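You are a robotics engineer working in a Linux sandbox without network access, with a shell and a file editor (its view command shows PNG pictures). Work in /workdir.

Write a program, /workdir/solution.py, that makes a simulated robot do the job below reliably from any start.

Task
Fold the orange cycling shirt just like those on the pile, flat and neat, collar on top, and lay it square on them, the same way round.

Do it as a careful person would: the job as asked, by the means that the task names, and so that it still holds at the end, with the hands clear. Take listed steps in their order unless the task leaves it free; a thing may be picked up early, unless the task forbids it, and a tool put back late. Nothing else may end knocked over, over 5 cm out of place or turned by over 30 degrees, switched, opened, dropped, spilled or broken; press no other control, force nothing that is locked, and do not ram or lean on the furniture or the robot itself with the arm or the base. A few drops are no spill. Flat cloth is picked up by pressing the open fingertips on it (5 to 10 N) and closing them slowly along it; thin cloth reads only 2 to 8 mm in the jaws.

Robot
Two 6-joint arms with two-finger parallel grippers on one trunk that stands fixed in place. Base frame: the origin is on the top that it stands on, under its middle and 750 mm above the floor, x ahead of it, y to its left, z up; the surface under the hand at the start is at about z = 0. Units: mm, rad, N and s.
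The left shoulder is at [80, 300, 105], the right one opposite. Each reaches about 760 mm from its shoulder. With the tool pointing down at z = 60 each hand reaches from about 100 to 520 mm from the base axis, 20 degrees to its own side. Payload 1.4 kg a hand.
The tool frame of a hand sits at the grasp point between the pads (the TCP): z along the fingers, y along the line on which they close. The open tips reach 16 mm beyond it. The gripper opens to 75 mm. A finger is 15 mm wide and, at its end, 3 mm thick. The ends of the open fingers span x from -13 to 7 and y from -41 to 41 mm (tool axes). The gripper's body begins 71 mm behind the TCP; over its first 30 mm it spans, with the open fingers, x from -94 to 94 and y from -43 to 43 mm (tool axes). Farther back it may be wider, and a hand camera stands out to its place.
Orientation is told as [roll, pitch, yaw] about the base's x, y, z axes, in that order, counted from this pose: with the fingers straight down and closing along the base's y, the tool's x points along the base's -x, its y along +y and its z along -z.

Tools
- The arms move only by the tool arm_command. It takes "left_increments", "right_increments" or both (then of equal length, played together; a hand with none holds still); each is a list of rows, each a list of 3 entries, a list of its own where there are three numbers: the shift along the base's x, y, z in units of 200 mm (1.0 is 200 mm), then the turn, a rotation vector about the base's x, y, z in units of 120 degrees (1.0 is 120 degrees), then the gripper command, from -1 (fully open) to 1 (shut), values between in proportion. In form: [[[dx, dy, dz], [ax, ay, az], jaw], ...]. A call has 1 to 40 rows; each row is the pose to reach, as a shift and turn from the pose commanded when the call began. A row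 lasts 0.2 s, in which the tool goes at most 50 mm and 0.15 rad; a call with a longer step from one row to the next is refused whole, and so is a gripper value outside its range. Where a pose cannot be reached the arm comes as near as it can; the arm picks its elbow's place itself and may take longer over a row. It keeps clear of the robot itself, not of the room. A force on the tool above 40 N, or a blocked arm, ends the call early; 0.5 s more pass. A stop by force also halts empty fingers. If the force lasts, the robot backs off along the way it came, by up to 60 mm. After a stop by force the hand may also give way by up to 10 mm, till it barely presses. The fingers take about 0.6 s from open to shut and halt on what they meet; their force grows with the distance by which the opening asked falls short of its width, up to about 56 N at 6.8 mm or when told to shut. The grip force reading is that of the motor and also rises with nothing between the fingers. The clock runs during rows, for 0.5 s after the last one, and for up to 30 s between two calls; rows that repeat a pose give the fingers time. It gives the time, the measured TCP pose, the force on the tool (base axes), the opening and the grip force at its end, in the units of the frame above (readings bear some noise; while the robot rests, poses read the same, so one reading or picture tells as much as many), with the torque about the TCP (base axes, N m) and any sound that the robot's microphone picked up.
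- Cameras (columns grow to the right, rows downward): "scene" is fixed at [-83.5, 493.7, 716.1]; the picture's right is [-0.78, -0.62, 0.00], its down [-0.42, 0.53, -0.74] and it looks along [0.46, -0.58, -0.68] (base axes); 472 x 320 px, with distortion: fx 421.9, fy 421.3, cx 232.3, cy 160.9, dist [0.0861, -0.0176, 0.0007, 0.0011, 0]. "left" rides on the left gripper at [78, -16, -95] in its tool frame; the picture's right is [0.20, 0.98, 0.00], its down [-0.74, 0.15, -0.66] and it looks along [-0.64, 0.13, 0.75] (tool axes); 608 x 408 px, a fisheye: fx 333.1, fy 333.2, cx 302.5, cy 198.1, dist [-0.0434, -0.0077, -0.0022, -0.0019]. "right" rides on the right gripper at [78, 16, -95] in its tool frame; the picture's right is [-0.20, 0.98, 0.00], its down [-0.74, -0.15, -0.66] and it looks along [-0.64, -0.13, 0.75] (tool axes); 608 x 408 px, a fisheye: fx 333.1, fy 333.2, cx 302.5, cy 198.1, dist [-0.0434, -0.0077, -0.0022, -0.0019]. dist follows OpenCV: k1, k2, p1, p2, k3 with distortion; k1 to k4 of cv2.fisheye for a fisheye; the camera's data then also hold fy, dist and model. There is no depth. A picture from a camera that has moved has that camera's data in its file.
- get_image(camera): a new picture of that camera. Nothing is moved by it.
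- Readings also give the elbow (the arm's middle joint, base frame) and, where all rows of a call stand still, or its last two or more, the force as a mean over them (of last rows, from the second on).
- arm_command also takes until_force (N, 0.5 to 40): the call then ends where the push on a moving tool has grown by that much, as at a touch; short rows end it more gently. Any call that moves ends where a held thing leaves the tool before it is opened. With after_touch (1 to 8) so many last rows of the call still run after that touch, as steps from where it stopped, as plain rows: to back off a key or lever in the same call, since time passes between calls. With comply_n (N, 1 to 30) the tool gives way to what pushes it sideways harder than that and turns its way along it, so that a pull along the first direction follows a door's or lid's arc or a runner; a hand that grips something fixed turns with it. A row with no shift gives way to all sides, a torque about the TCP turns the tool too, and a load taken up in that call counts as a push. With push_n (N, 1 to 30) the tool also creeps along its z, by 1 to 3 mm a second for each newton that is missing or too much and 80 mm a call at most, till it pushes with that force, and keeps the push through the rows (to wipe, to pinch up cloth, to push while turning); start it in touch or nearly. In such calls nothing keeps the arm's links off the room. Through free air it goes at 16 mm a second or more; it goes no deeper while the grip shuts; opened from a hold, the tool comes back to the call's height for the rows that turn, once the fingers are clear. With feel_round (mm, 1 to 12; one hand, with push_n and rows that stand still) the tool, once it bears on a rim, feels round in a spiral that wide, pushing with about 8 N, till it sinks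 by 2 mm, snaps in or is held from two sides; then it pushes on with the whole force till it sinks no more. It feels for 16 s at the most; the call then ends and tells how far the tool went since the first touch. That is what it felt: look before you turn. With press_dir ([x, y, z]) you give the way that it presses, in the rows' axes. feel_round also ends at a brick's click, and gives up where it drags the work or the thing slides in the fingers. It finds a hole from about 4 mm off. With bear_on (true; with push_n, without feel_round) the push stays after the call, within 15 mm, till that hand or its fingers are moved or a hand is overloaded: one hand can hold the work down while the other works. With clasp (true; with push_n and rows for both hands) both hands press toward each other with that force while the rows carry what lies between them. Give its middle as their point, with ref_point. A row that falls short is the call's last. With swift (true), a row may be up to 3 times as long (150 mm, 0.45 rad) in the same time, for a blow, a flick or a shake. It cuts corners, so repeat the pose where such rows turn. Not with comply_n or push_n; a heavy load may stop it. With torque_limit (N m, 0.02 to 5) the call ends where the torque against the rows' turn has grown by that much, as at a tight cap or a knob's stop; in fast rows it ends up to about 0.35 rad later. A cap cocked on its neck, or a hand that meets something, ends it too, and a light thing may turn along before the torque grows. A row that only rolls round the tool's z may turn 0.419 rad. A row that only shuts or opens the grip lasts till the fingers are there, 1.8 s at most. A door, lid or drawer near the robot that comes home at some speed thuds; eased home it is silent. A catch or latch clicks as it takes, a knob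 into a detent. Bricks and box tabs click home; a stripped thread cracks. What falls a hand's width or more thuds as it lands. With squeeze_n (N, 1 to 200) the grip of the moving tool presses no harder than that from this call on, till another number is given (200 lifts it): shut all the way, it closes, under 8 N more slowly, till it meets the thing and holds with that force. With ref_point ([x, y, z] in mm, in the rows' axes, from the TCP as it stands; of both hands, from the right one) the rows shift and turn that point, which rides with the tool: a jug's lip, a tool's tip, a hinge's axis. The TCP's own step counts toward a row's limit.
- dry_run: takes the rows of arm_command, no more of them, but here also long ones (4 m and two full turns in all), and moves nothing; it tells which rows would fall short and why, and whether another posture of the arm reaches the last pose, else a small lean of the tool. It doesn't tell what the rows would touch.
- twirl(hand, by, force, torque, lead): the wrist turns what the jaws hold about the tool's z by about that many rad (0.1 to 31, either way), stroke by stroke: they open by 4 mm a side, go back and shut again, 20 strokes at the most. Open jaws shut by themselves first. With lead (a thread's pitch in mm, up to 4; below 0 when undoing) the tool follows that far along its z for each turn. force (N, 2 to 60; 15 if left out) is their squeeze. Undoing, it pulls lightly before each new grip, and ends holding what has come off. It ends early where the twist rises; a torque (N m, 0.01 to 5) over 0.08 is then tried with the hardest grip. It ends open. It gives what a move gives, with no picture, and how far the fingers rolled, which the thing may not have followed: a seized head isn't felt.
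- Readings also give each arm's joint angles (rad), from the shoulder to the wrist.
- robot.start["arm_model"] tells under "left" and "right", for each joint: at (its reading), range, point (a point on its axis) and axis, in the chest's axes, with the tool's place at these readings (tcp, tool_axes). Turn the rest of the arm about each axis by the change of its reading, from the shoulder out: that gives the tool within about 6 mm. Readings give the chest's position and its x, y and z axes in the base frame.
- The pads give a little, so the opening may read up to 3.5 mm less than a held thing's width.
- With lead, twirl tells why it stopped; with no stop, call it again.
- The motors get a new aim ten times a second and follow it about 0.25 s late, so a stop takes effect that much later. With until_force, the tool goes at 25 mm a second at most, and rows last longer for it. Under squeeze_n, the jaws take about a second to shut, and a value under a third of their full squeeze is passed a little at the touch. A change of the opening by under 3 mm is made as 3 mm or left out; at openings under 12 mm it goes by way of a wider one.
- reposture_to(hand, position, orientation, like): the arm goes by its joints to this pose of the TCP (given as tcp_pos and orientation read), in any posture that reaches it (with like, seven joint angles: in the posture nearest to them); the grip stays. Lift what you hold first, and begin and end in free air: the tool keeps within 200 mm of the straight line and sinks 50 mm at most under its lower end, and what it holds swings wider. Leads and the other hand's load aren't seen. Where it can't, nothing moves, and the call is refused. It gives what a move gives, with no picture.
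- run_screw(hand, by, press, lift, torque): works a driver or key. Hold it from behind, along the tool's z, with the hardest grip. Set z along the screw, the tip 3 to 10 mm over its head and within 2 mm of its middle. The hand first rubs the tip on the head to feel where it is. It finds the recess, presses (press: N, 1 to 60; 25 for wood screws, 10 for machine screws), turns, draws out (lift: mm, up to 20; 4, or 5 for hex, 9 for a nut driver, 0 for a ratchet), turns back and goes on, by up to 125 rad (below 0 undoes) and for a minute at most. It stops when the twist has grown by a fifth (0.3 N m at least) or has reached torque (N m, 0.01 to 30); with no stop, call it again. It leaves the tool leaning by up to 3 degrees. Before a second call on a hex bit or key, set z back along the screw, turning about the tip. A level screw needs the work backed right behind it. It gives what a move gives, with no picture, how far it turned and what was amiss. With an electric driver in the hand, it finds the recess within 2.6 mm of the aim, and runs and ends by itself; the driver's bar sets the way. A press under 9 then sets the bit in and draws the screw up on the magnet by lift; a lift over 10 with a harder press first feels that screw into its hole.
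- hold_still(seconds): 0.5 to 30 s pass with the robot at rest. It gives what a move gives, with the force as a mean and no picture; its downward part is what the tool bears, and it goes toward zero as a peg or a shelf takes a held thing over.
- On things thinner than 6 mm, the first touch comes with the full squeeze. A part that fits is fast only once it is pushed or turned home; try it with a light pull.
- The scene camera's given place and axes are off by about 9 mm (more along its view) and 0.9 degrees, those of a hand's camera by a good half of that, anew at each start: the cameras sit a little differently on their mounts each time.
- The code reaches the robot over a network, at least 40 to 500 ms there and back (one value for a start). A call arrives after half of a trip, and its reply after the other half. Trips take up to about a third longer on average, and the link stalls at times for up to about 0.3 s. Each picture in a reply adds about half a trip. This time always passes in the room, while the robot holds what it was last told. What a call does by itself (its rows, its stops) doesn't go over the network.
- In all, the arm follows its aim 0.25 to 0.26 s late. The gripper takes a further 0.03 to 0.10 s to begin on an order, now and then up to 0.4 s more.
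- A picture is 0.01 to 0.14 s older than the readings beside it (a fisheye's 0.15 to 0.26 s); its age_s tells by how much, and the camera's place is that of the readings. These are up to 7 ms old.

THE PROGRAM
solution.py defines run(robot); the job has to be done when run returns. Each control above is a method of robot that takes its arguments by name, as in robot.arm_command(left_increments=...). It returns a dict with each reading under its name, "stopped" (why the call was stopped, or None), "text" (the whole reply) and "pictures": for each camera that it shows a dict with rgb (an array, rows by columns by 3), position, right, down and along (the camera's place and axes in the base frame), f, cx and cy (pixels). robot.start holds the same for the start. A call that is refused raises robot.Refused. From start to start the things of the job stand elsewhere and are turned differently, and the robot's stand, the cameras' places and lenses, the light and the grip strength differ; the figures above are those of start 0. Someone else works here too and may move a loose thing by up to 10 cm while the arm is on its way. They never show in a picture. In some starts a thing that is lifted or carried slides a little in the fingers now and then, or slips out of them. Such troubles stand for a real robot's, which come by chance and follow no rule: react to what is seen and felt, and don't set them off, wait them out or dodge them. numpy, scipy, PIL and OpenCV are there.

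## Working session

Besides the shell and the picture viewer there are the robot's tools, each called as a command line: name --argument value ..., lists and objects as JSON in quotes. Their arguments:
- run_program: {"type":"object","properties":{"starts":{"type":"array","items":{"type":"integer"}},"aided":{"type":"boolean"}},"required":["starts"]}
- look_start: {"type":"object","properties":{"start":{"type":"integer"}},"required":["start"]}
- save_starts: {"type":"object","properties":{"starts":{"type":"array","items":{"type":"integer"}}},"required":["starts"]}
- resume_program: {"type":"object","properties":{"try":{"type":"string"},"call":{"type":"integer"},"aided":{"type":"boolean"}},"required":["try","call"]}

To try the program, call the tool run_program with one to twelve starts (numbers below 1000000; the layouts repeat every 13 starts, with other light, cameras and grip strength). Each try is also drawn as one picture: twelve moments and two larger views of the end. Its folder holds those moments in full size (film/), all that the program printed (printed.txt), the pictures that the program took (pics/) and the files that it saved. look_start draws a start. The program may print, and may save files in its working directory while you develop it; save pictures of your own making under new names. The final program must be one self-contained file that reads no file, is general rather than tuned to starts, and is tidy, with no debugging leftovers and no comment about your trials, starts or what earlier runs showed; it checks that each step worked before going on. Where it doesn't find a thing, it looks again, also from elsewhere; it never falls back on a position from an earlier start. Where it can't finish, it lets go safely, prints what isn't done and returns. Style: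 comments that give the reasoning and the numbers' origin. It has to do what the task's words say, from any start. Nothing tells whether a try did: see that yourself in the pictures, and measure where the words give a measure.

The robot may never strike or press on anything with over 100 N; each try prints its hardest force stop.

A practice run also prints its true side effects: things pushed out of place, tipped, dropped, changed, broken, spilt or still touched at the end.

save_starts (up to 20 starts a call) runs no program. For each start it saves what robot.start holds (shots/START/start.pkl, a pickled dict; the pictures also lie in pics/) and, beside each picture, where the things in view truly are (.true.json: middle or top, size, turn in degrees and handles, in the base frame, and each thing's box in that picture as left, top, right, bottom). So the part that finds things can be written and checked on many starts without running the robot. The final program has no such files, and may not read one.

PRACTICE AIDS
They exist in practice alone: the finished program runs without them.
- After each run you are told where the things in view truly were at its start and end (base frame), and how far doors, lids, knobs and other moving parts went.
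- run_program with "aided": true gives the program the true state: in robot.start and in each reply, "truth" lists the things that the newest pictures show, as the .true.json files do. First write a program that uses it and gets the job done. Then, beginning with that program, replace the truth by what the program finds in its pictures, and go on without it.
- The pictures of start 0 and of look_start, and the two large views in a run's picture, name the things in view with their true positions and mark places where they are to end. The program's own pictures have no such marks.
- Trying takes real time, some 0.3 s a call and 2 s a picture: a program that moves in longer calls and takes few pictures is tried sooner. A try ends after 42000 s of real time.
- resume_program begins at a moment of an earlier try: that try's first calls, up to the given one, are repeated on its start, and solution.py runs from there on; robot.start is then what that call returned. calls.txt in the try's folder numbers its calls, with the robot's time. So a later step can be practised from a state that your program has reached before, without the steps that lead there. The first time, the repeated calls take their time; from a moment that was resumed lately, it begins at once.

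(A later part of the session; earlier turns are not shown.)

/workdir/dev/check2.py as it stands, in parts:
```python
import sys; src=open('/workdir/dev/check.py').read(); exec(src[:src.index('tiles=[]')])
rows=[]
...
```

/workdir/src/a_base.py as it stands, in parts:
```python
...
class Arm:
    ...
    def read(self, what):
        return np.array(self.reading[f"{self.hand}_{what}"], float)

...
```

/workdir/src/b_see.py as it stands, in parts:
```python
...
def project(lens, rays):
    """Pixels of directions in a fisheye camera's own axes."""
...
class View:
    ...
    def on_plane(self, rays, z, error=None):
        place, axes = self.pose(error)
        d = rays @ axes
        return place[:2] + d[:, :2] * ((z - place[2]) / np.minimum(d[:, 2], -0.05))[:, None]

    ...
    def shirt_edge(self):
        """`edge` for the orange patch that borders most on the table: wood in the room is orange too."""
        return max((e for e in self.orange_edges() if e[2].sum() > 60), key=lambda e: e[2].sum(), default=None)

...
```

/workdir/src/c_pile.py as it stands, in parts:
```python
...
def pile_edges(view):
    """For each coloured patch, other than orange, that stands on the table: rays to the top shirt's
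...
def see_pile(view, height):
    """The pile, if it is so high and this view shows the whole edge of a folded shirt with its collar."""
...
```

View /workdir/dev/m.png

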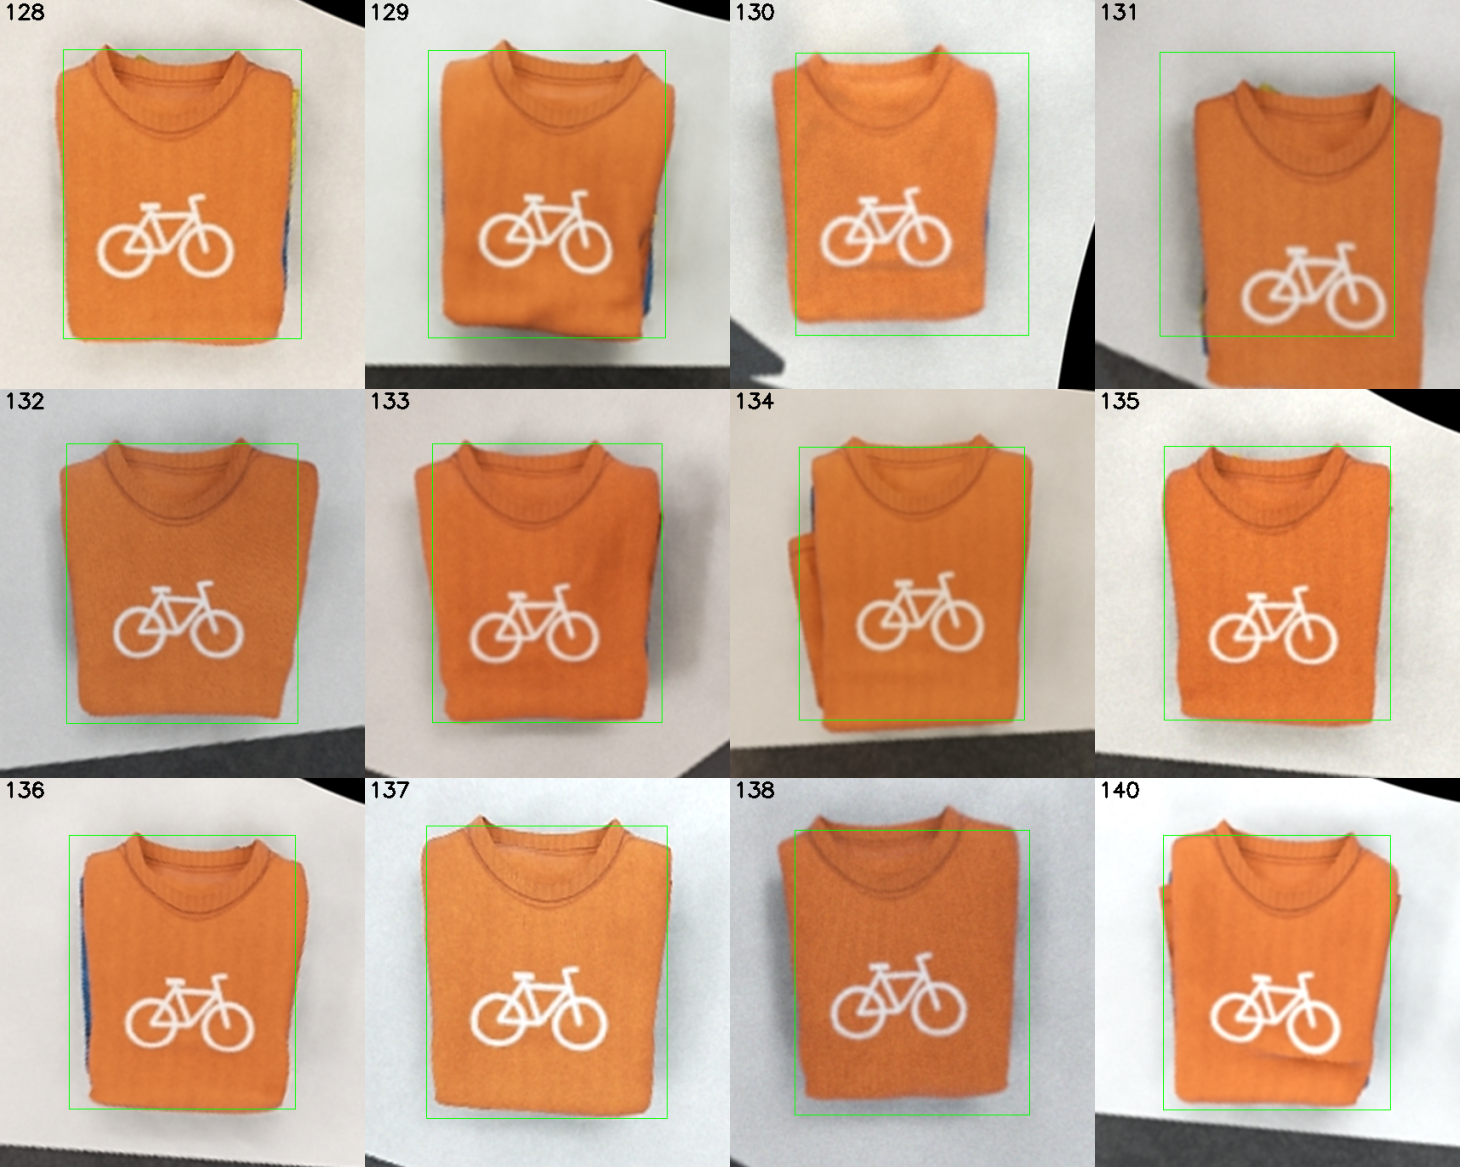

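```bash
cd /workdir && cmp solution.py runs/040_*/solution.py && echo same && python3 -m py_compile solution.py && wc -l solution.py && ls -d runs/040_* && ls runs/040_* && cat dev/check.py && ls -t /tmp/*.png dev/*.png *.png 2>/dev/null | head
```

```text
cmp: invalid --ignore-initial value ‘runs/040_start129/solution.py’
cmp: Try 'cmp --help' for more information.
```

```bash
cd /workdir && for d in runs/040_*; do cmp solution.py $d/solution.py && echo "$d same"; done; wc -l solution.py; ls runs/040_start131; cat dev/check.py; ls dev; ls -t /tmp/*.png dev/*.png *.png 2>/dev/null | head
```

```text
runs/040_start128 same
runs/040_start129 same
runs/040_start130 same
runs/040_start131 same
runs/040_start132 same
runs/040_start133 same
runs/040_start134 same
runs/040_start135 same
runs/040_start136 same
runs/040_start137 same
runs/040_start138 same
runs/040_start140 same
1701 solution.py
calls.txt
film
film.png
pics
printed.txt
solution.py
"""Top views of the bare pile and of the shirt on it, from a hook-free run's pictures, with measures."""
import sys,glob,json,cv2,numpy as np
sys.path.insert(0,'/workdir/old'); import final39 as S
class V(S.View):
    def __init__(s,f):
        j=json.load(open(f[:-4]+'.json')); s.rgb=cv2.imread(f)[:,:,::-1].copy(); s.lens=j; s.shut=True; s.f=f
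        s.arm=type('A',(),{'hand':'left' if 'left' in f else 'right'})
        s.P=np.array(j['position'],float); s.A=np.array([j['right'],j['down'],j['along']],float)
    def pose(s,e=None): return s.P,s.A
def top(v,fr,z,res=.7):
    U,W=np.meshgrid(np.arange(-160,160,res),np.arange(-150,150,res),indexing='ij')
    uv=S.project(v.lens,(np.dstack([fr.world(np.stack([U,W],-1)),np.full(U.shape,z)])-v.P)@v.A.T).astype(np.float32)
    return cv2.remap(np.ascontiguousarray(v.rgb[:,:,::-1]),uv[...,0],uv[...,1],cv2.INTER_CUBIC)
tiles=[]
for d in sorted(glob.glob(f'/workdir/runs/{sys.argv[1]}_start*')):
    fs=sorted(f for f in glob.glob(d+'/pics/*.png') if 'scene' not in f)
    vs=[v for v in map(V,fs[-22:]) if v.P[2]>400]
    piles=[(i,S.see_pile(v,42)) for i,v in enumerate(vs)]; piles=[(i,p) for i,p in piles if p]
    i0,p0=piles[-1]
    # the first high view after that in which the orange lies over the pile
    for i in range(i0+1,len(vs)):
        e=vs[i].shirt_edge()
        if e is None: continue
        pts=vs[i].on_plane(e[0][e[1]],51)
        if np.linalg.norm(pts.mean(0)-p0.frame.origin)<70: break
    v=vs[i]; same=[(k,p) for k,p in piles if vs[k].arm.hand==v.arm.hand and np.linalg.norm(p.frame.origin-p0.frame.origin)<45]
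    k,p=same[-1] if same else (i0,p0)
    loc=p.frame.local(pts); sc=220/p.length
    # size in the shirt's own frame, scaled by the pile's known outline (220 long)
    own=S.square_up(pts,p.frame).local(pts)*sc
    u0,u1=np.percentile(own[:,0],[.3,99.7]); v0,v1=np.percentile(own[:,1],[.3,99.7]); b=loc*sc
    print(d[-3:],'same cam' if same else 'OTHER CAM','dP %.0f'%np.linalg.norm(v.P-vs[k].P),'size %.0f x %.0f'%(v1-v0,u1-u0),
      'beyond pile edges: collar %+.0f fold %+.0f sides %+.0f %+.0f'%(-b[:,0].min()-114.5,b[:,0].max()-114.5,-b[:,1].min()-94.5,b[:,1].max()-94.5),
      'turn %.0f'%np.degrees(S.wrap(S.square_up(pts,p.frame).angle-p.frame.angle)),'scale %.2f'%sc)
    im=top(v,p.frame,52)
    cv2.rectangle(im,(int((150-94.5/sc)/.7),int((160-114.5/sc)/.7)),(int((150+94.5/sc)/.7),int((160+114.5/sc)/.7)),(0,255,0),1)
    cv2.putText(im,d[-3:],(4,22),0,.8,(0,0,0),2); tiles.append(cv2.resize(im,None,fx=.85,fy=.85,interpolation=cv2.INTER_AREA))
while len(tiles)%4: tiles.append(tiles[0]*0)
cv2.imwrite('/workdir/dev/m.png',np.vstack([np.hstack(tiles[i:i+4]) for i in range(0,len(tiles),4)]))
c1.py
c2.py
c3.py
cal.py
cal2.py
cal3.py
caldata.pkl
check.py
check2.py
cloth.py
clr.py
clr2.py
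clr3.py
clrfit.py
clrfit2.py
crop.py
e1.py
e2.py
e3.py
e4.py
e5.py
e6.py
ear2.py
fake.py
finals.py
firstfinal.py
fk.sh
flare.py
front.py
gaps.py
hang.py
hems.py
hems2.py
hooks.py
lab.py
lab2.py
labplan.py
labview.py
lib.py
m.png
m0.png
m023.png
m030.png
m1.png
m2.png
m3.png
ma.png
map.py
map2.py
map3.py
mast.py
mast2.py
mb.png
meas.py
mklab.py
mklab2.py
mont.py
prepost.py
pushes.py
reach.py
recal.py
recal_all.py
search.py
show.py
side.py
skew.py
skew2.py
slip.py
state101.py
state67.py
state70.py
state75.py
state_x.py
stress.py
strips.py
summ.py
swing.py
t.py
tbare.py
tcal.py
tfollow.py
tpile.py
trial.py
var.py
viz.py
widths.py
x11.py
dev/m.png
dev/mb.png
dev/ma.png
dev/m030.png
dev/m023.png
dev/m1.png
dev/m0.png
dev/m3.png
dev/m2.png
/tmp/m3.png
```

```bash
cd /workdir && python3 dev/check.py 040; for d in runs/040_*; do echo "== $d"; cat $d/printed.txt | head -5; done
```

```text
128 same cam dP 9 size 191 x 238 beyond pile edges: collar +5 fold +6 sides +7 -4 turn -0 scale 0.96
129 same cam dP 4 size 188 x 232 beyond pile edges: collar +9 fold +3 sides -9 +7 turn -5 scale 0.97
130 OTHER CAM dP 78 size 183 x 226 beyond pile edges: collar +7 fold -9 sides +20 -25 turn 0 scale 0.99
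131 OTHER CAM dP 209 size 201 x 255 beyond pile edges: collar -22 fold +52 sides -27 +39 turn -1 scale 0.98
132 same cam dP 10 size 212 x 230 beyond pile edges: collar +5 fold -3 sides +6 +17 turn -1 scale 0.99
133 same cam dP 9 size 204 x 233 beyond pile edges: collar +4 fold +0 sides +15 +1 turn 1 scale 1.00
134 same cam dP 9 size 202 x 255 beyond pile edges: collar +11 fold +11 sides +10 +7 turn -3 scale 1.02
135 same cam dP 2 size 191 x 236 beyond pile edges: collar +2 fold +5 sides +2 +1 turn 0 scale 1.01
136 same cam dP 5 size 191 x 232 beyond pile edges: collar +3 fold +4 sides -9 +11 turn -2 scale 1.02
137 same cam dP 5 size 197 x 234 beyond pile edges: collar +9 fold -1 sides +5 +3 turn -1 scale 0.95
138 OTHER CAM dP 70 size 194 x 235 beyond pile edges: collar +19 fold -12 sides +14 -8 turn 2 scale 0.98
140 same cam dP 50 size 201 x 236 beyond pile edges: collar +13 fold -3 sides +4 +9 turn -3 scale 1.01
== runs/040_start128
== runs/040_start129
== runs/040_start130
== runs/040_start131
== runs/040_start132
== runs/040_start133
== runs/040_start134
== runs/040_start135
== runs/040_start136
== runs/040_start137
== runs/040_start138
== runs/040_start140
```

View /workdir/dev/m.png

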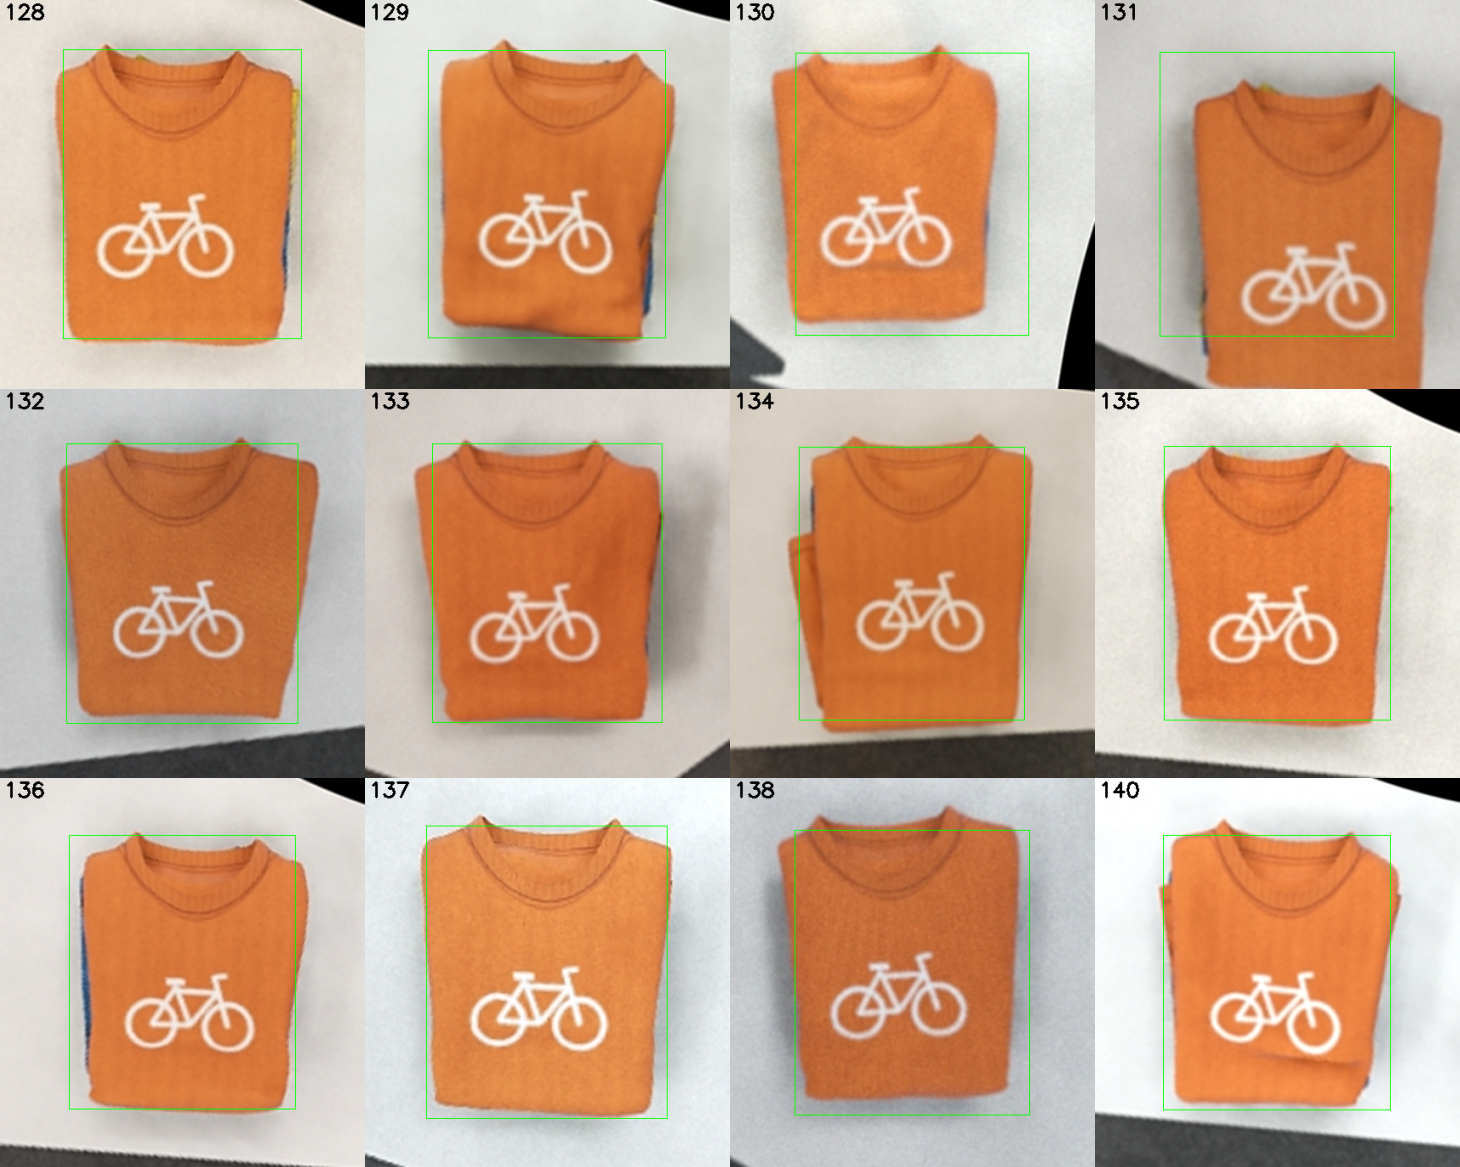

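View /workdir/runs/040_start131/film.png

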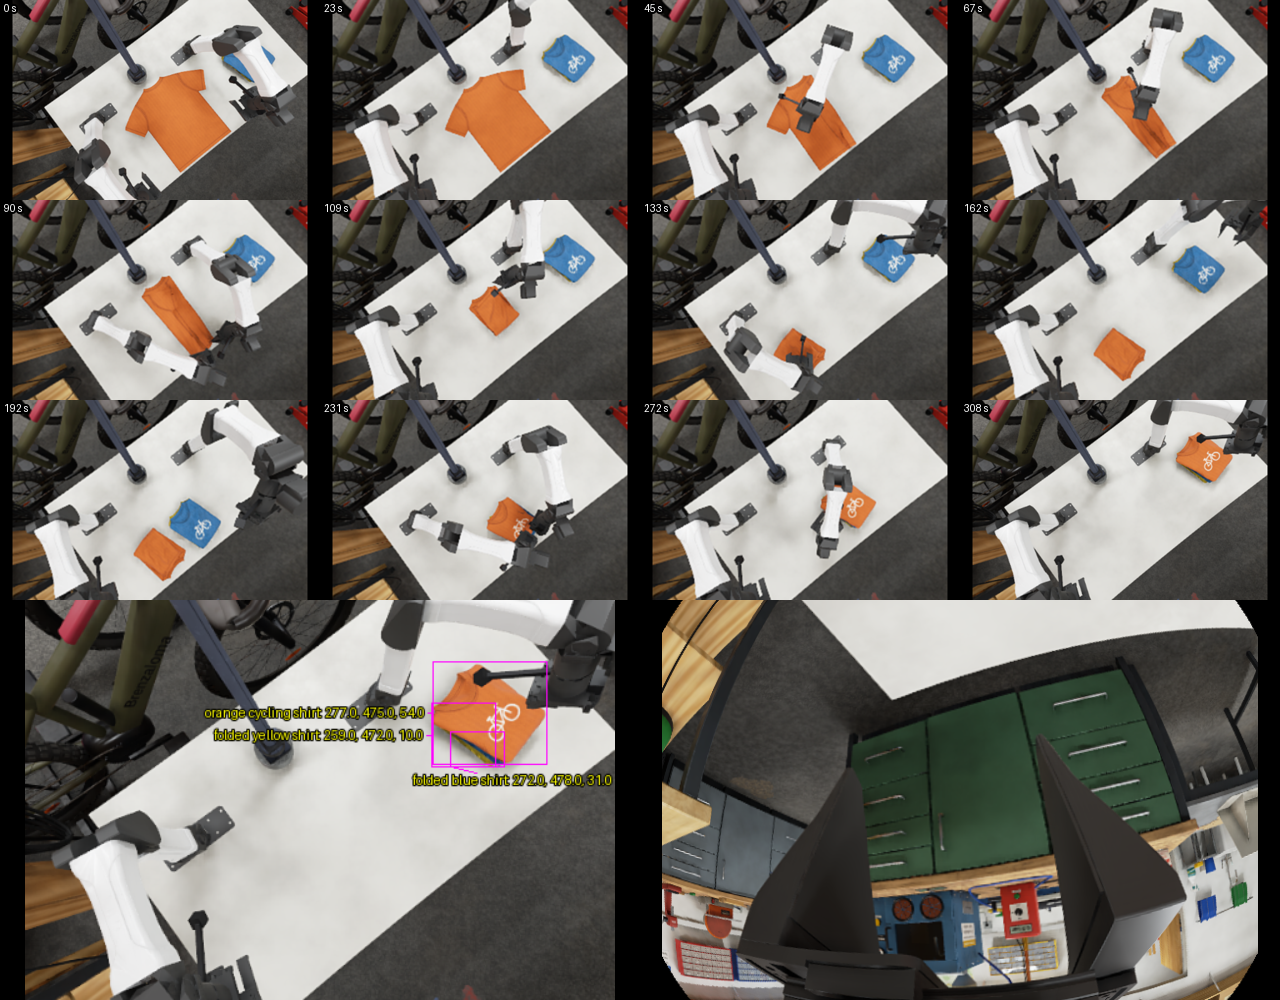

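```bash
cd /workdir && for s in 130 131 138; do echo == $s; python3 - <<EOF
import glob,json
fs=sorted(glob.glob('runs/040_start$s/pics/*.png'))
print(len(fs),[f.split('/')[-1] for f in fs if 'scene' in f])
for f in fs[-24:]:
    j=json.load(open(f[:-4]+'.json')); print(f.split('/')[-1],[round(x) for x in j['position']],[round(x,2) for x in j['along']])
EOF
done; ls runs/040_start131/film; grep -n "^def see_pile" -A48 solution.py
```

```text
== 130
33 ['000_scene.png']
021_right.png [354, -273, 521] [0.14, -0.69, -0.71]
025_left.png [339, 440, 530] [0.01, 0.52, -0.85]
028_left.png [208, 561, 511] [0.71, -0.01, -0.7]
032_left.png [162, 247, 176] [0.58, -0.28, -0.76]
047_left.png [217, 28, 535] [0.53, 0.02, -0.85]
052_right.png [119, -211, 178] [0.55, 0.04, -0.83]
067_right.png [306, -220, 525] [0.11, 0.75, -0.65]
077_right.png [339, -318, 504] [0.2, 0.82, -0.53]
083_left.png [492, 6, 199] [-0.15, 0.29, -0.94]
084_right.png [467, -193, 140] [0.07, 0.84, -0.53]
094_left.png [319, -10, 193] [-0.47, 0.39, -0.79]
095_right.png [271, -206, 148] [-0.06, 0.86, -0.5]
103_right.png [246, -20, 507] [0.54, -0.2, -0.82]
107_left.png [340, 438, 530] [0.01, 0.53, -0.85]
118_right.png [363, -263, 507] [0.28, 0.65, -0.71]
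122_left.png [339, 438, 532] [0.01, 0.52, -0.85]
148_left.png [304, 81, 518] [0.49, 0.31, -0.82]
151_right.png [376, -173, 509] [0.33, -0.47, -0.82]
156_left.png [310, 42, 141] [-0.04, -0.88, -0.47]
157_right.png [288, -169, 183] [-0.11, -0.32, -0.94]
165_left.png [124, 208, 310] [0.34, -0.9, -0.28]
166_right.png [218, -36, 390] [-0.09, -0.09, -0.99]
174_right.png [308, 16, 475] [0.42, -0.12, -0.9]
201_left.png [338, 442, 532] [0.01, 0.52, -0.85]
== 131
34 ['000_scene.png']
021_left.png [278, 573, 427] [0.54, -0.19, -0.82]
025_left.png [168, 271, 186] [0.5, -0.17, -0.85]
038_left.png [213, 81, 560] [0.57, 0.04, -0.82]
042_left.png [173, -212, 184] [0.39, 0.42, -0.82]
055_left.png [209, 91, 553] [0.57, 0.05, -0.82]
060_left.png [546, 70, 196] [-0.21, 0.32, -0.93]
061_right.png [458, -122, 135] [0.44, 0.82, -0.37]
071_left.png [339, 56, 194] [-0.47, 0.38, -0.79]
072_right.png [259, -105, 176] [0.05, 0.81, -0.59]
081_left.png [271, 56, 525] [0.5, 0.22, -0.83]
083_left.png [318, 480, 529] [-0.05, 0.49, -0.87]
094_right.png [348, -179, 547] [0.45, -0.3, -0.84]
098_left.png [320, 484, 532] [-0.05, 0.5, -0.86]
110_left.png [293, 425, 561] [0.02, 0.58, -0.82]
136_left.png [394, 96, 495] [0.35, 0.22, -0.91]
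140_right.png [354, -153, 536] [0.45, -0.41, -0.79]
145_left.png [229, -10, 134] [0.4, -0.81, -0.43]
146_right.png [307, -356, 141] [0.07, 0.89, -0.46]
154_left.png [159, 203, 306] [0.42, -0.87, -0.25]
155_right.png [264, -164, 302] [-0.14, 0.98, -0.13]
163_right.png [262, -56, 549] [0.56, -0.05, -0.83]
177_left.png [354, 181, 536] [0.4, 0.3, -0.87]
189_left.png [315, 221, 554] [0.41, 0.38, -0.82]
208_left.png [302, 450, 544] [-0.15, 0.59, -0.8]
== 138
35 ['000_scene.png']
027_left.png [126, 210, 180] [0.59, -0.13, -0.8]
041_left.png [298, 207, 538] [0.07, -0.76, -0.65]
046_right.png [159, -262, 176] [0.56, 0.28, -0.78]
060_right.png [282, -182, 530] [-0.05, 0.78, -0.63]
065_left.png [469, 184, 139] [0.22, -0.87, -0.45]
066_right.png [526, -10, 199] [-0.17, -0.35, -0.92]
076_left.png [272, 148, 163] [-0.05, -0.81, -0.58]
077_right.png [266, -26, 213] [-0.03, -0.42, -0.91]
086_right.png [236, -26, 528] [0.54, -0.15, -0.83]
089_left.png [317, 380, 551] [0.1, 0.61, -0.78]
100_right.png [356, -178, 520] [0.37, -0.44, -0.82]
104_left.png [309, 397, 552] [0.07, 0.62, -0.78]
130_left.png [288, 61, 522] [0.54, 0.29, -0.79]
134_right.png [388, -154, 475] [0.48, -0.31, -0.82]
139_left.png [251, -3, 136] [0.29, -0.86, -0.42]
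140_right.png [295, -356, 131] [0.08, 0.9, -0.44]
148_left.png [151, 230, 323] [0.07, -0.95, -0.3]
149_right.png [163, -156, 301] [0.01, 0.98, -0.19]
157_right.png [305, 3, 486] [0.4, -0.09, -0.91]
171_left.png [322, 132, 532] [0.49, 0.28, -0.83]
183_left.png [319, 11, 483] [0.45, 0.15, -0.88]
197_left.png [302, 97, 530] [0.51, 0.22, -0.83]
209_left.png [338, 121, 514] [0.44, 0.42, -0.79]
228_left.png [308, 394, 553] [0.06, 0.62, -0.79]
00_0s.png
01_23s.png
02_45s.png
03_67s.png
04_90s.png
05_109s.png
06_133s.png
07_162s.png
08_192s.png
09_231s.png
10_272s.png
11_308s.png
810:def see_pile(view, height):
811-    """The pile, if it is so high and this view shows the whole edge of a folded shirt with its collar."""
812-    for rays, whole in pile_edges(view):
813-        if whole > 0.97 and len(rays) > 50:
814-            points = view.on_plane(rays, height - Packet.THICKNESS / 2)
815-            size = cv2.minAreaRect(points.astype(np.float32))[1]
816-            if min(size) > 120 and max(size) < 330:
817-                pile, notch = fit_packet(points, height)
818-                if notch > 6:
819-                    return pile
820-    return None
821-
822-
823-def pile_height(views, piles, shirt):
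824-    """The pile's true height, in whole shirts, from how long it looks at the height taken for it:
825-    a folded shirt's outline is half as long as the flat one's, less 5 mm for the turn."""
826-    heights, bulge = [], Packet.THICKNESS / 2
827-    for view, pile in zip(views, piles):
828-        eye = view.pose()[0][2] + bulge
829-        heights.append(eye - (eye - pile.height) * ((shirt.length - shirt.top) / 2 - 5) / pile.length)
830-    return Packet.THICKNESS * max(2, round(np.mean(heights) / Packet.THICKNESS))
831-
832-
833-# ---------------------------------------------------------------- handling cloth
834-
835-PINCH_FORCE = 10    # the upper end of the force with which flat cloth is to be picked up
836-SLIDE_FORCE = 8     # the pads then hold the cloth far better than the table does
837-EMPTY = 0.5         # jaws that hold nothing read less than this
838-ONE_PLY = 1.75      # one ply, doubled by the pinch, reads up to 1.6 in the jaws and slips easily
839-TOO_THICK = 14      # the folded shirt reads 8 at most, so more than this is something else
840-HALF_SPAN = 58      # two hands that lean 22 degrees apart can pinch twice this from each other
841-
842-
843-def arc(start, end, headings, height, z_end, shares, bulge=(0, 0)):
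844-    """Goals that turn a flap over, at these shares of the way and at its end. Cloth does not stretch,
845-    so the height must keep the tips inside the half circle about the crease."""
846-    return [aim_at(start + (end - start) * f + np.sin(np.pi * f) * np.asarray(bulge),
847-                   10 + (z_end - 10) * f + (height - (10 + z_end) / 2) * np.sin(np.pi * f)**0.8,
848-                   headings[0] + (headings[1] - headings[0]) * f) for f in (*shares, 1.0)]
849-
850-
851-def flat(shifts):
852-    """Shifts along the table, in three dimensions."""
853-    return np.pad(np.atleast_2d(shifts), ((0, 0), (0, 1)))
854-
855-
856-def lowered(step, z):
857-    """The step with its fingertips at this height, unless they are lower."""
858-    return shifted(step, [[0, 0, min(0, z - arm.tip(q)[0][2])] for arm, q in step.items()])
```

```bash
cd /workdir && cat > dev/ruler.py <<'EOF'
"""Size of the laid shirt with its printed bicycle as the ruler (the same print in every start)."""
import sys,glob,json,cv2,numpy as np
src=open('/workdir/dev/check.py').read().split('tiles=[]')[0]; exec(src)
from scipy import ndimage as ni
tiles=[]
for d in sorted(glob.glob('/workdir/runs/040_start*')):
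    fs=sorted(f for f in glob.glob(d+'/pics/*.png') if 'scene' not in f)
    vs=[v for v in map(V,fs[-8:]) if v.P[2]>400]
    for v in vs:
        e=v.shirt_edge()
        if e is None or e[1].mean()<.97: continue
        pts=v.on_plane(e[0][e[1]],51); c=pts.mean(0)
        X,Y=np.meshgrid(np.arange(-200,200,.5),np.arange(-200,200,.5),indexing='ij')
        uv=S.project(v.lens,(np.dstack([X+c[0],Y+c[1],np.full(X.shape,51.)])-v.P)@v.A.T).astype(np.float32)
        im=cv2.remap(np.ascontiguousarray(v.rgb),uv[...,0],uv[...,1],cv2.INTER_CUBIC)
        m=np.zeros(X.shape,np.uint8); cv2.fillConvexPoly(m,cv2.convexHull(((pts-c+200)/.5)[:,::-1].astype(np.int32)),1)
        m=ni.binary_erosion(m,iterations=36); b=im[...,2].astype(float)
        lo,hi=np.median(b[m]),np.percentile(b[m],99)
        if hi-lo<60: continue
        logo=m&(b>(lo+hi)/2); lab,n=ni.label(ni.binary_dilation(logo,iterations=3)); k=1+np.argmax(ni.sum(logo,lab,range(1,n+1)))
        lp=np.c_[X[logo&(lab==k)],Y[logo&(lab==k)]]
        w,ev=np.linalg.eigh(np.cov(lp.T)); a=ev[:,1]; r=cv2.minAreaRect(lp.astype(np.float32))
        lw,lh=max(r[1]),min(r[1]); ang=np.radians(r[2]+(0 if r[1][0]>=r[1][1] else 90)); a=np.array([np.cos(ang),np.sin(ang)]); bb=np.array([-a[1],a[0]])
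        ext=lambda t:np.ptp(np.percentile(pts@t,[.3,99.7]))
        W,L=ext(a),ext(bb)
        print(d[-3:],v.f.split('/')[-1],'print %.0f x %.0f'%(lw,lh),'raw %.0f x %.0f'%(W,L),'-> by print width 108.5: %.0f x %.0f'%(W*108.5/lw,L*108.5/lw))
        if d[-3:] in('130','131','138'):
            t=cv2.resize(im[::-1,::-1,::-1],None,fx=.42,fy=.42,interpolation=cv2.INTER_AREA).copy(); cv2.putText(t,d[-3:]+' '+v.f.split('/')[-1][:-4],(4,22),0,.7,(0,0,0),2); tiles.append(t)
while len(tiles)%4: tiles.append(tiles[0]*0)
cv2.imwrite('/workdir/dev/ruler.png',np.vstack([np.hstack(tiles[i:i+4]) for i in range(0,len(tiles),4)]))
EOF
python3 dev/ruler.py
```

```text
128 150_left.png print 112 x 69 raw 216 x 263 -> by print width 108.5: 210 x 255
129 149_left.png print 110 x 69 raw 193 x 246 -> by print width 108.5: 191 x 244
130 174_right.png print 108 x 66 raw 186 x 229 -> by print width 108.5: 186 x 230
130 201_left.png print 110 x 67 raw 192 x 238 -> by print width 108.5: 190 x 236
131 163_right.png print 120 x 71 raw 205 x 260 -> by print width 108.5: 186 x 235
131 177_left.png print 109 x 67 raw 194 x 237 -> by print width 108.5: 193 x 236
131 189_left.png print 108 x 66 raw 192 x 236 -> by print width 108.5: 192 x 236
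131 208_left.png print 109 x 67 raw 191 x 236 -> by print width 108.5: 191 x 236
132 152_left.png print 108 x 64 raw 213 x 231 -> by print width 108.5: 215 x 233
132 165_left.png print 108 x 64 raw 213 x 232 -> by print width 108.5: 214 x 233
132 190_left.png print 107 x 65 raw 214 x 231 -> by print width 108.5: 216 x 234
133 177_left.png print 106 x 64 raw 204 x 233 -> by print width 108.5: 208 x 238
133 203_left.png print 106 x 65 raw 199 x 231 -> by print width 108.5: 204 x 236
133 215_left.png print 106 x 65 raw 200 x 232 -> by print width 108.5: 205 x 237
134 147_left.png print 105 x 66 raw 201 x 247 -> by print width 108.5: 207 x 254
135 149_left.png print 106 x 65 raw 189 x 232 -> by print width 108.5: 193 x 238
136 147_left.png print 106 x 64 raw 188 x 228 -> by print width 108.5: 192 x 232
137 169_left.png print 113 x 69 raw 207 x 245 -> by print width 108.5: 200 x 235
137 195_left.png print 113 x 70 raw 204 x 247 -> by print width 108.5: 197 x 238
137 207_left.png print 113 x 70 raw 204 x 246 -> by print width 108.5: 196 x 236
137 219_left.png print 112 x 70 raw 204 x 245 -> by print width 108.5: 197 x 236
138 157_right.png print 112 x 69 raw 198 x 240 -> by print width 108.5: 192 x 232
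138 171_left.png print 111 x 69 raw 195 x 237 -> by print width 108.5: 190 x 231
138 183_left.png print 112 x 69 raw 196 x 240 -> by print width 108.5: 190 x 233
138 197_left.png print 112 x 69 raw 195 x 239 -> by print width 108.5: 189 x 232
138 209_left.png print 112 x 69 raw 195 x 240 -> by print width 108.5: 189 x 233
138 228_left.png print 111 x 68 raw 197 x 239 -> by print width 108.5: 193 x 234
140 149_left.png print 108 x 66 raw 197 x 241 -> by print width 108.5: 198 x 242
```

View /workdir/dev/ruler.png

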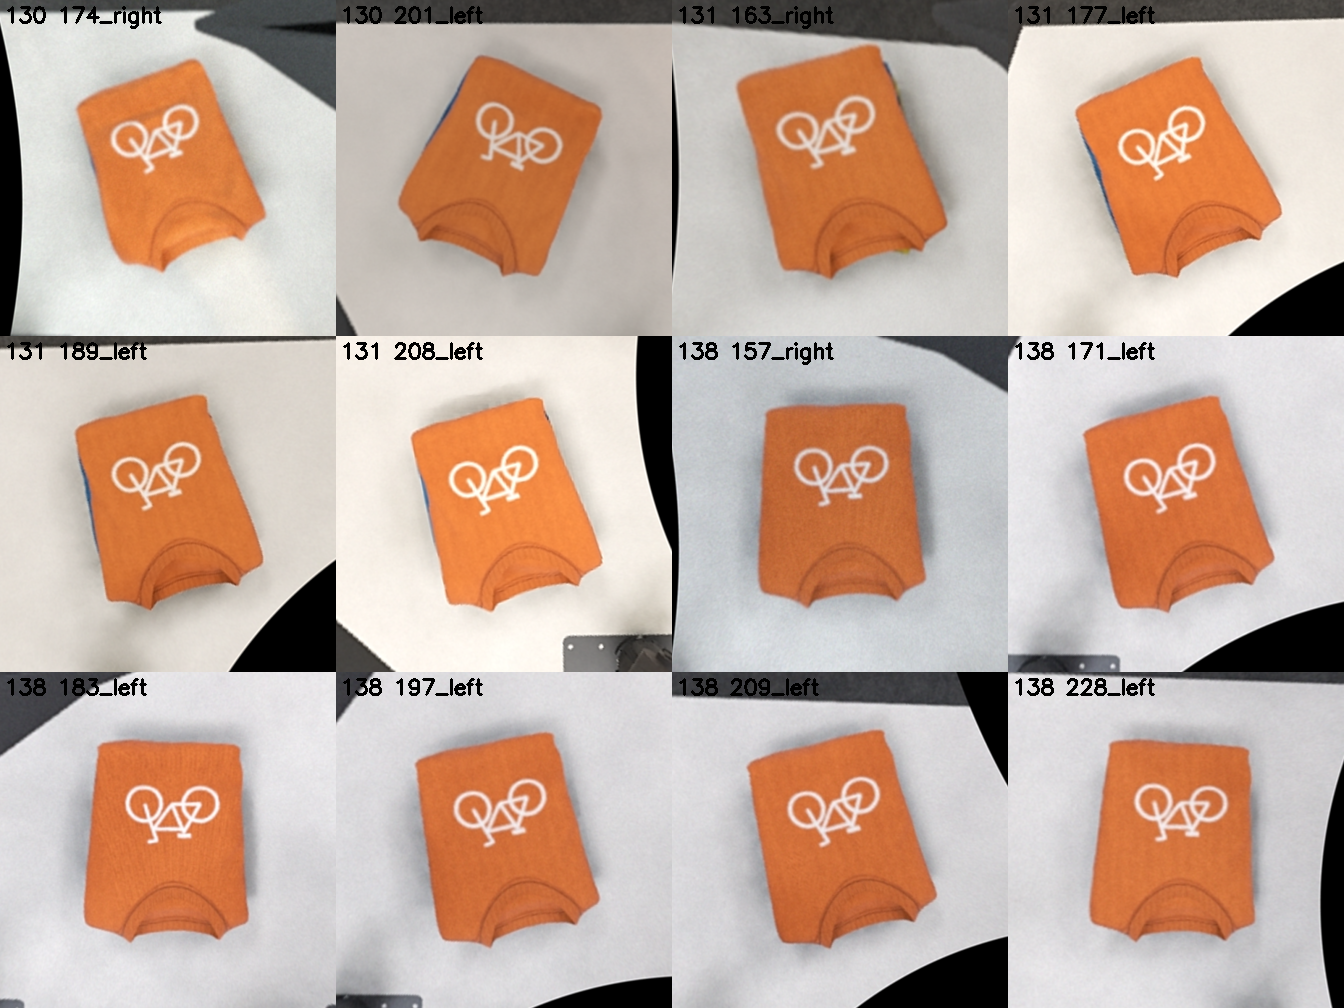

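```bash
cd /workdir && cat > dev/ruler.py <<'EOF'
"""Sizes of the pile's top shirt and of the laid shirt, each with its own printed bicycle as the ruler."""
import sys,glob,json,cv2,numpy as np
src=open('/workdir/dev/check.py').read().split('tiles=[]')[0]; exec(src)
from scipy import ndimage as ni
def measure(v,pts,z,ch):
    c=pts.mean(0)
    X,Y=np.meshgrid(np.arange(-200,200,.5),np.arange(-200,200,.5),indexing='ij')
    uv=S.project(v.lens,(np.dstack([X+c[0],Y+c[1],np.full(X.shape,z)])-v.P)@v.A.T).astype(np.float32)
    im=cv2.remap(np.ascontiguousarray(v.rgb),uv[...,0],uv[...,1],cv2.INTER_CUBIC)
    m=np.zeros(X.shape,np.uint8); cv2.fillConvexPoly(m,cv2.convexHull(((pts-c+200)/.5)[:,::-1].astype(np.int32)),1)
    m=ni.binary_erosion(m,iterations=44); b=im[...,ch].astype(float)
    lo,hi=np.median(b[m]),np.percentile(b[m],99)
    if hi-lo<50: return None
    logo=m&(b>(lo+hi)/2); lab,n=ni.label(ni.binary_dilation(logo,iterations=3)); k=1+np.argmax(ni.sum(logo,lab,range(1,n+1)))
    lp=np.c_[X[logo&(lab==k)],Y[logo&(lab==k)]]
    # the print's long axis: its widest span; the shirt's axes: the smallest box within 12 degrees of that
    th=np.radians(np.arange(0,180,.5)); D=np.c_[np.cos(th),np.sin(th)]
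    lw=np.ptp(lp@D.T,axis=0).max()
    a0=np.linalg.eigh(np.cov(lp.T))[1][:,1]; a0=np.arctan2(a0[1],a0[0])
    ext=lambda t:np.ptp(np.percentile(pts@np.array([np.cos(t),np.sin(t)]),[.3,99.7]))
    t=min(a0+np.radians(np.arange(-15,15,.5)),key=lambda t:ext(t)*ext(t+np.pi/2))
    return lw,ext(t)*108.5/lw,ext(t+np.pi/2)*108.5/lw
allb=[]
for d in sorted(glob.glob(f'/workdir/runs/{sys.argv[1]}_start*')):
    fs=sorted(f for f in glob.glob(d+'/pics/*.png') if 'scene' not in f)
    vs=[v for v in map(V,fs[-22:]) if v.P[2]>400]; B=[];O=[]
    for v in vs:
        for rays,whole in S.pile_edges(v):
            if whole>.97 and len(rays)>50 and S.see_pile(v,42):
                r=measure(v,v.on_plane(rays,36),42.,0)
                if r and 95<r[0]<125: B.append(r)
                break
    for v in vs[-8:]:
        e=v.shirt_edge()
        if e is None or e[1].mean()<.97: continue
        r=measure(v,v.on_plane(e[0][e[1]],48),54.,2)
        if r and 95<r[0]<125: O.append(r)
    allb+=B; f=lambda R:'%.0f x %.0f (n=%d)'%(*np.median(R,0)[1:],len(R)) if R else '-'
    print(d[-3:],'pile',f(B),' laid',f(O))
print('pile over all',np.median(allb,0).round(1),np.std(allb,0).round(1))
EOF
python3 dev/ruler.py 040; python3 - <<'EOF'
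import glob,json
for f in sorted(glob.glob('/workdir/shots/*/pics/*scene*.true.json')+glob.glob('/workdir/shots/*/*scene*.true.json'))[:4]:
    j=json.load(open(f)); print(f, json.dumps(j)[:700])
EOF
```

```text
128 pile 184 x 224 (n=4)  laid 194 x 239 (n=1)
129 pile 184 x 226 (n=4)  laid 193 x 236 (n=1)
130 pile 187 x 226 (n=4)  laid 189 x 233 (n=2)
131 pile 186 x 226 (n=4)  laid 194 x 238 (n=4)
132 pile 185 x 226 (n=3)  laid 218 x 236 (n=3)
133 pile 186 x 226 (n=4)  laid 208 x 240 (n=3)
134 pile 186 x 226 (n=5)  laid 211 x 255 (n=1)
135 pile 188 x 228 (n=3)  laid 195 x 241 (n=1)
136 pile 185 x 226 (n=4)  laid 194 x 235 (n=1)
137 pile 183 x 222 (n=4)  laid 199 x 239 (n=4)
138 pile 188 x 227 (n=3)  laid 192 x 236 (n=6)
140 pile 188 x 227 (n=5)  laid 202 x 237 (n=1)
pile over all [105.5 185.9 226.1] [2.5 1.9 5.4]
/workdir/shots/0/pics/000_scene.true.json {"time_s": 0.0, "things": [{"name": "orange cycling shirt", "centre": [280.0, -11.0, 2.0], "corners": [[495.0, -199.0, 2.0], [526.0, 133.0, 2.0], [189.0, 251.0, 3.0], [143.0, -252.0, 3.0]], "top_z": 9.0, "own_corners": [[526.0, 133.0, 2.0], [495.0, -199.0, 2.0], [143.0, -252.0, 3.0], [189.0, 251.0, 3.0]], "lies_open": 1.0, "neck": [78.0, 8.0, 2.0], "box": [136, 131, 356, 317]}, {"name": "folded blue shirt", "centre": [341.0, 448.0, 31.0], "size": [189.0, 229.0, 21.0], "yaw": 63.0, "tilt": 0, "foot_top_z": [21.0, 42.0], "box": [-12, 279, 95, 326]}, {"name": "folded yellow shirt", "centre": [337.0, 455.0, 10.0], "size": [189.0, 229.0, 21.0], "yaw": 60.0, "tilt": 0, "foot_top_z": [-2.0, 22.0]}]
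/workdir/shots/1/pics/000_scene.true.json {"time_s": 0.0, "things": [{"name": "orange cycling shirt", "centre": [297.0, 34.0, 2.0], "corners": [[182.0, -218.0, 3.0], [528.0, -133.0, 2.0], [529.0, 200.0, 2.0], [183.0, 287.0, 3.0]], "top_z": 9.0, "own_corners": [[529.0, 200.0, 2.0], [528.0, -133.0, 2.0], [182.0, -218.0, 3.0], [183.0, 287.0, 3.0]], "lies_open": 1.0, "neck": [94.0, 34.0, 2.0], "box": [77, 171, 342, 324]}, {"name": "folded blue shirt", "centre": [287.0, 499.0, 31.0], "size": [189.0, 229.0, 21.0], "yaw": 101.0, "tilt": 0, "foot_top_z": [21.0, 42.0], "box": [394, 285, 478, 326]}, {"name": "folded yellow shirt", "centre": [273.0, 498.0, 10.0], "size": [189.0, 229.0, 21.0], "yaw": 99.0, "tilt": 0, "foot_top_z": [-2.0, 22.0]}
/workdir/shots/10/pics/000_scene.true.json {"time_s": 0.0, "things": [{"name": "orange cycling shirt", "centre": [448.0, -278.0, 2.0], "corners": [[733.0, -264.0, 2.0], [526.0, -3.0, 2.0], [202.0, -151.0, 3.0], [516.0, -546.0, 3.0]], "top_z": 8.0, "own_corners": [[526.0, -3.0, 2.0], [733.0, -264.0, 2.0], [516.0, -546.0, 3.0], [202.0, -151.0, 3.0]], "lies_open": 1.0, "neck": [290.0, -404.0, 2.0], "box": [137, 160, 303, 230]}, {"name": "folded blue shirt", "centre": [266.0, 142.0, 31.0], "size": [189.0, 229.0, 21.0], "yaw": 139.0, "tilt": 0, "foot_top_z": [21.0, 42.0], "box": [177, 233, 352, 324]}, {"name": "folded yellow shirt", "centre": [253.0, 136.0, 10.0], "size": [189.0, 229.0, 21.0], "yaw": 136.0, "tilt": 0, "foot_top_z": [-2.0,
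/workdir/shots/101/pics/000_scene.true.json {"time_s": 0.0, "things": [{"name": "orange cycling shirt", "centre": [448.0, -278.0, 2.0], "corners": [[733.0, -264.0, 2.0], [526.0, -3.0, 2.0], [202.0, -151.0, 3.0], [516.0, -546.0, 3.0]], "top_z": 8.0, "own_corners": [[526.0, -3.0, 2.0], [733.0, -264.0, 2.0], [516.0, -546.0, 3.0], [202.0, -151.0, 3.0]], "lies_open": 1.0, "neck": [290.0, -404.0, 2.0], "box": [168, 114, 283, 186]}, {"name": "folded blue shirt", "centre": [266.0, 142.0, 31.0], "size": [189.0, 229.0, 21.0], "yaw": 139.0, "tilt": 0, "foot_top_z": [21.0, 42.0], "box": [208, 198, 273, 252]}, {"name": "folded yellow shirt", "centre": [253.0, 136.0, 10.0], "size": [189.0, 229.0, 21.0], "yaw": 136.0, "tilt": 0, "foot_top_z": [-2.0,
```

```bash
cd /workdir && cat final.sh && ls src && wc -l src/* && grep -n "^def \|^class " solution.py | sed -n 1,200p
```

```text
cat src/a_base.py src/b_see.py src/c_pile.py src/d_job.py | grep -v '^ *note(.*)$' > solution.py
python3 -m py_compile solution.py && grep -n "note(" solution.py; awk 'length>120{print FILENAME": "FNR": "length}' solution.py; wc solution.py
a_base.py
b_see.py
c_pile.py
d_job.py
  480 src/a_base.py
  242 src/b_see.py
  112 src/c_pile.py
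  904 src/d_job.py
 1738 total
28:class Trouble(Exception):
34:def unit(v):
39:def limit(v, most):
43:def turn(vector):
47:def turn_vector(matrix):
51:def bearing(v):
55:def toward(angle):
59:def wrap(angle):
63:def at(xy, z):
67:def normal(v):
71:def mirror(point, a, b):
77:class Frame:
101:def edge_distance(points, polygon):
112:def box(length, width):
116:def along_line(corners, step):
124:def ring(middle, radius):
138:def aim_at(xy, z, heading, lean=(0, 0), firm=0):
142:class Arm:
352:def gaps(left, right):
357:def solve(goals, near, level, steady=12):
382:def shifted(step, by, level=False):
392:def through(*steps):
396:def step_of(ways, i):
400:def plan(goals, level=1, flipping=0):
420:def kept_apart(first, last, halvings=3):
433:def move(ways, length, opening=None, touching=False, swift=False):
483:def project(lens, rays):
493:def unproject(lens, pixels):
499:def pick(image, pixels):
506:def free_field(hand, margin):
517:def colours(rgb):
528:def is_orange(rgb):
534:def blobs(mask):
542:class View:
613:class Shirt:
629:def find_flat_shirt(points):
641:def calibrate(views, frame):
684:def follow(frame, marks, outline, view):
701:class Table:
723:class Packet:
737:def side_lines(local):
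745:def width_of(local):
750:def square_up(points, frame):
758:def end_at(local, v, way):
765:def fit_packet(points, height=0.0):
784:def refit_packet(points, expected):
795:def pile_edges(view):
810:def see_pile(view, height):
823:def pile_height(views, piles, shirt):
843:def arc(start, end, headings, height, z_end, shares, bulge=(0, 0)):
851:def flat(shifts):
856:def lowered(step, z):
861:def amend(ways, i, shifts):
866:def pressing(step, newtons):
870:def aimed(arms):
874:def holding(arms, least=EMPTY, most=np.inf):
878:def hover(grips, opening):
888:def set_down(grips):
897:def pinch(grips, opening, least):
910:def rise(arms):
918:def let_go(arms, forward=(0, 0), opening=30, iron=0):
937:def let_down(arms):
943:def put_back(ways, reached, home=0):
952:def carry(ways, length, first, last=None, swift=False, home=0, hands=all):
968:def displacement(arm, expected, z):
982:def trailed(arms, collar, outline):
1005:def jaw_turn(arm, places, angles):
1016:def placed(shape, origins, angles):
1023:def only(frame):
1027:def walked(frame, kinds, share):
1037:def pushed(pile, frame, kinds, share, gap):
1050:def best_move(frame, kinds, outcomes, cost):
1077:class Job:
1684:def attempt(steps):
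1694:def run(robot):
```

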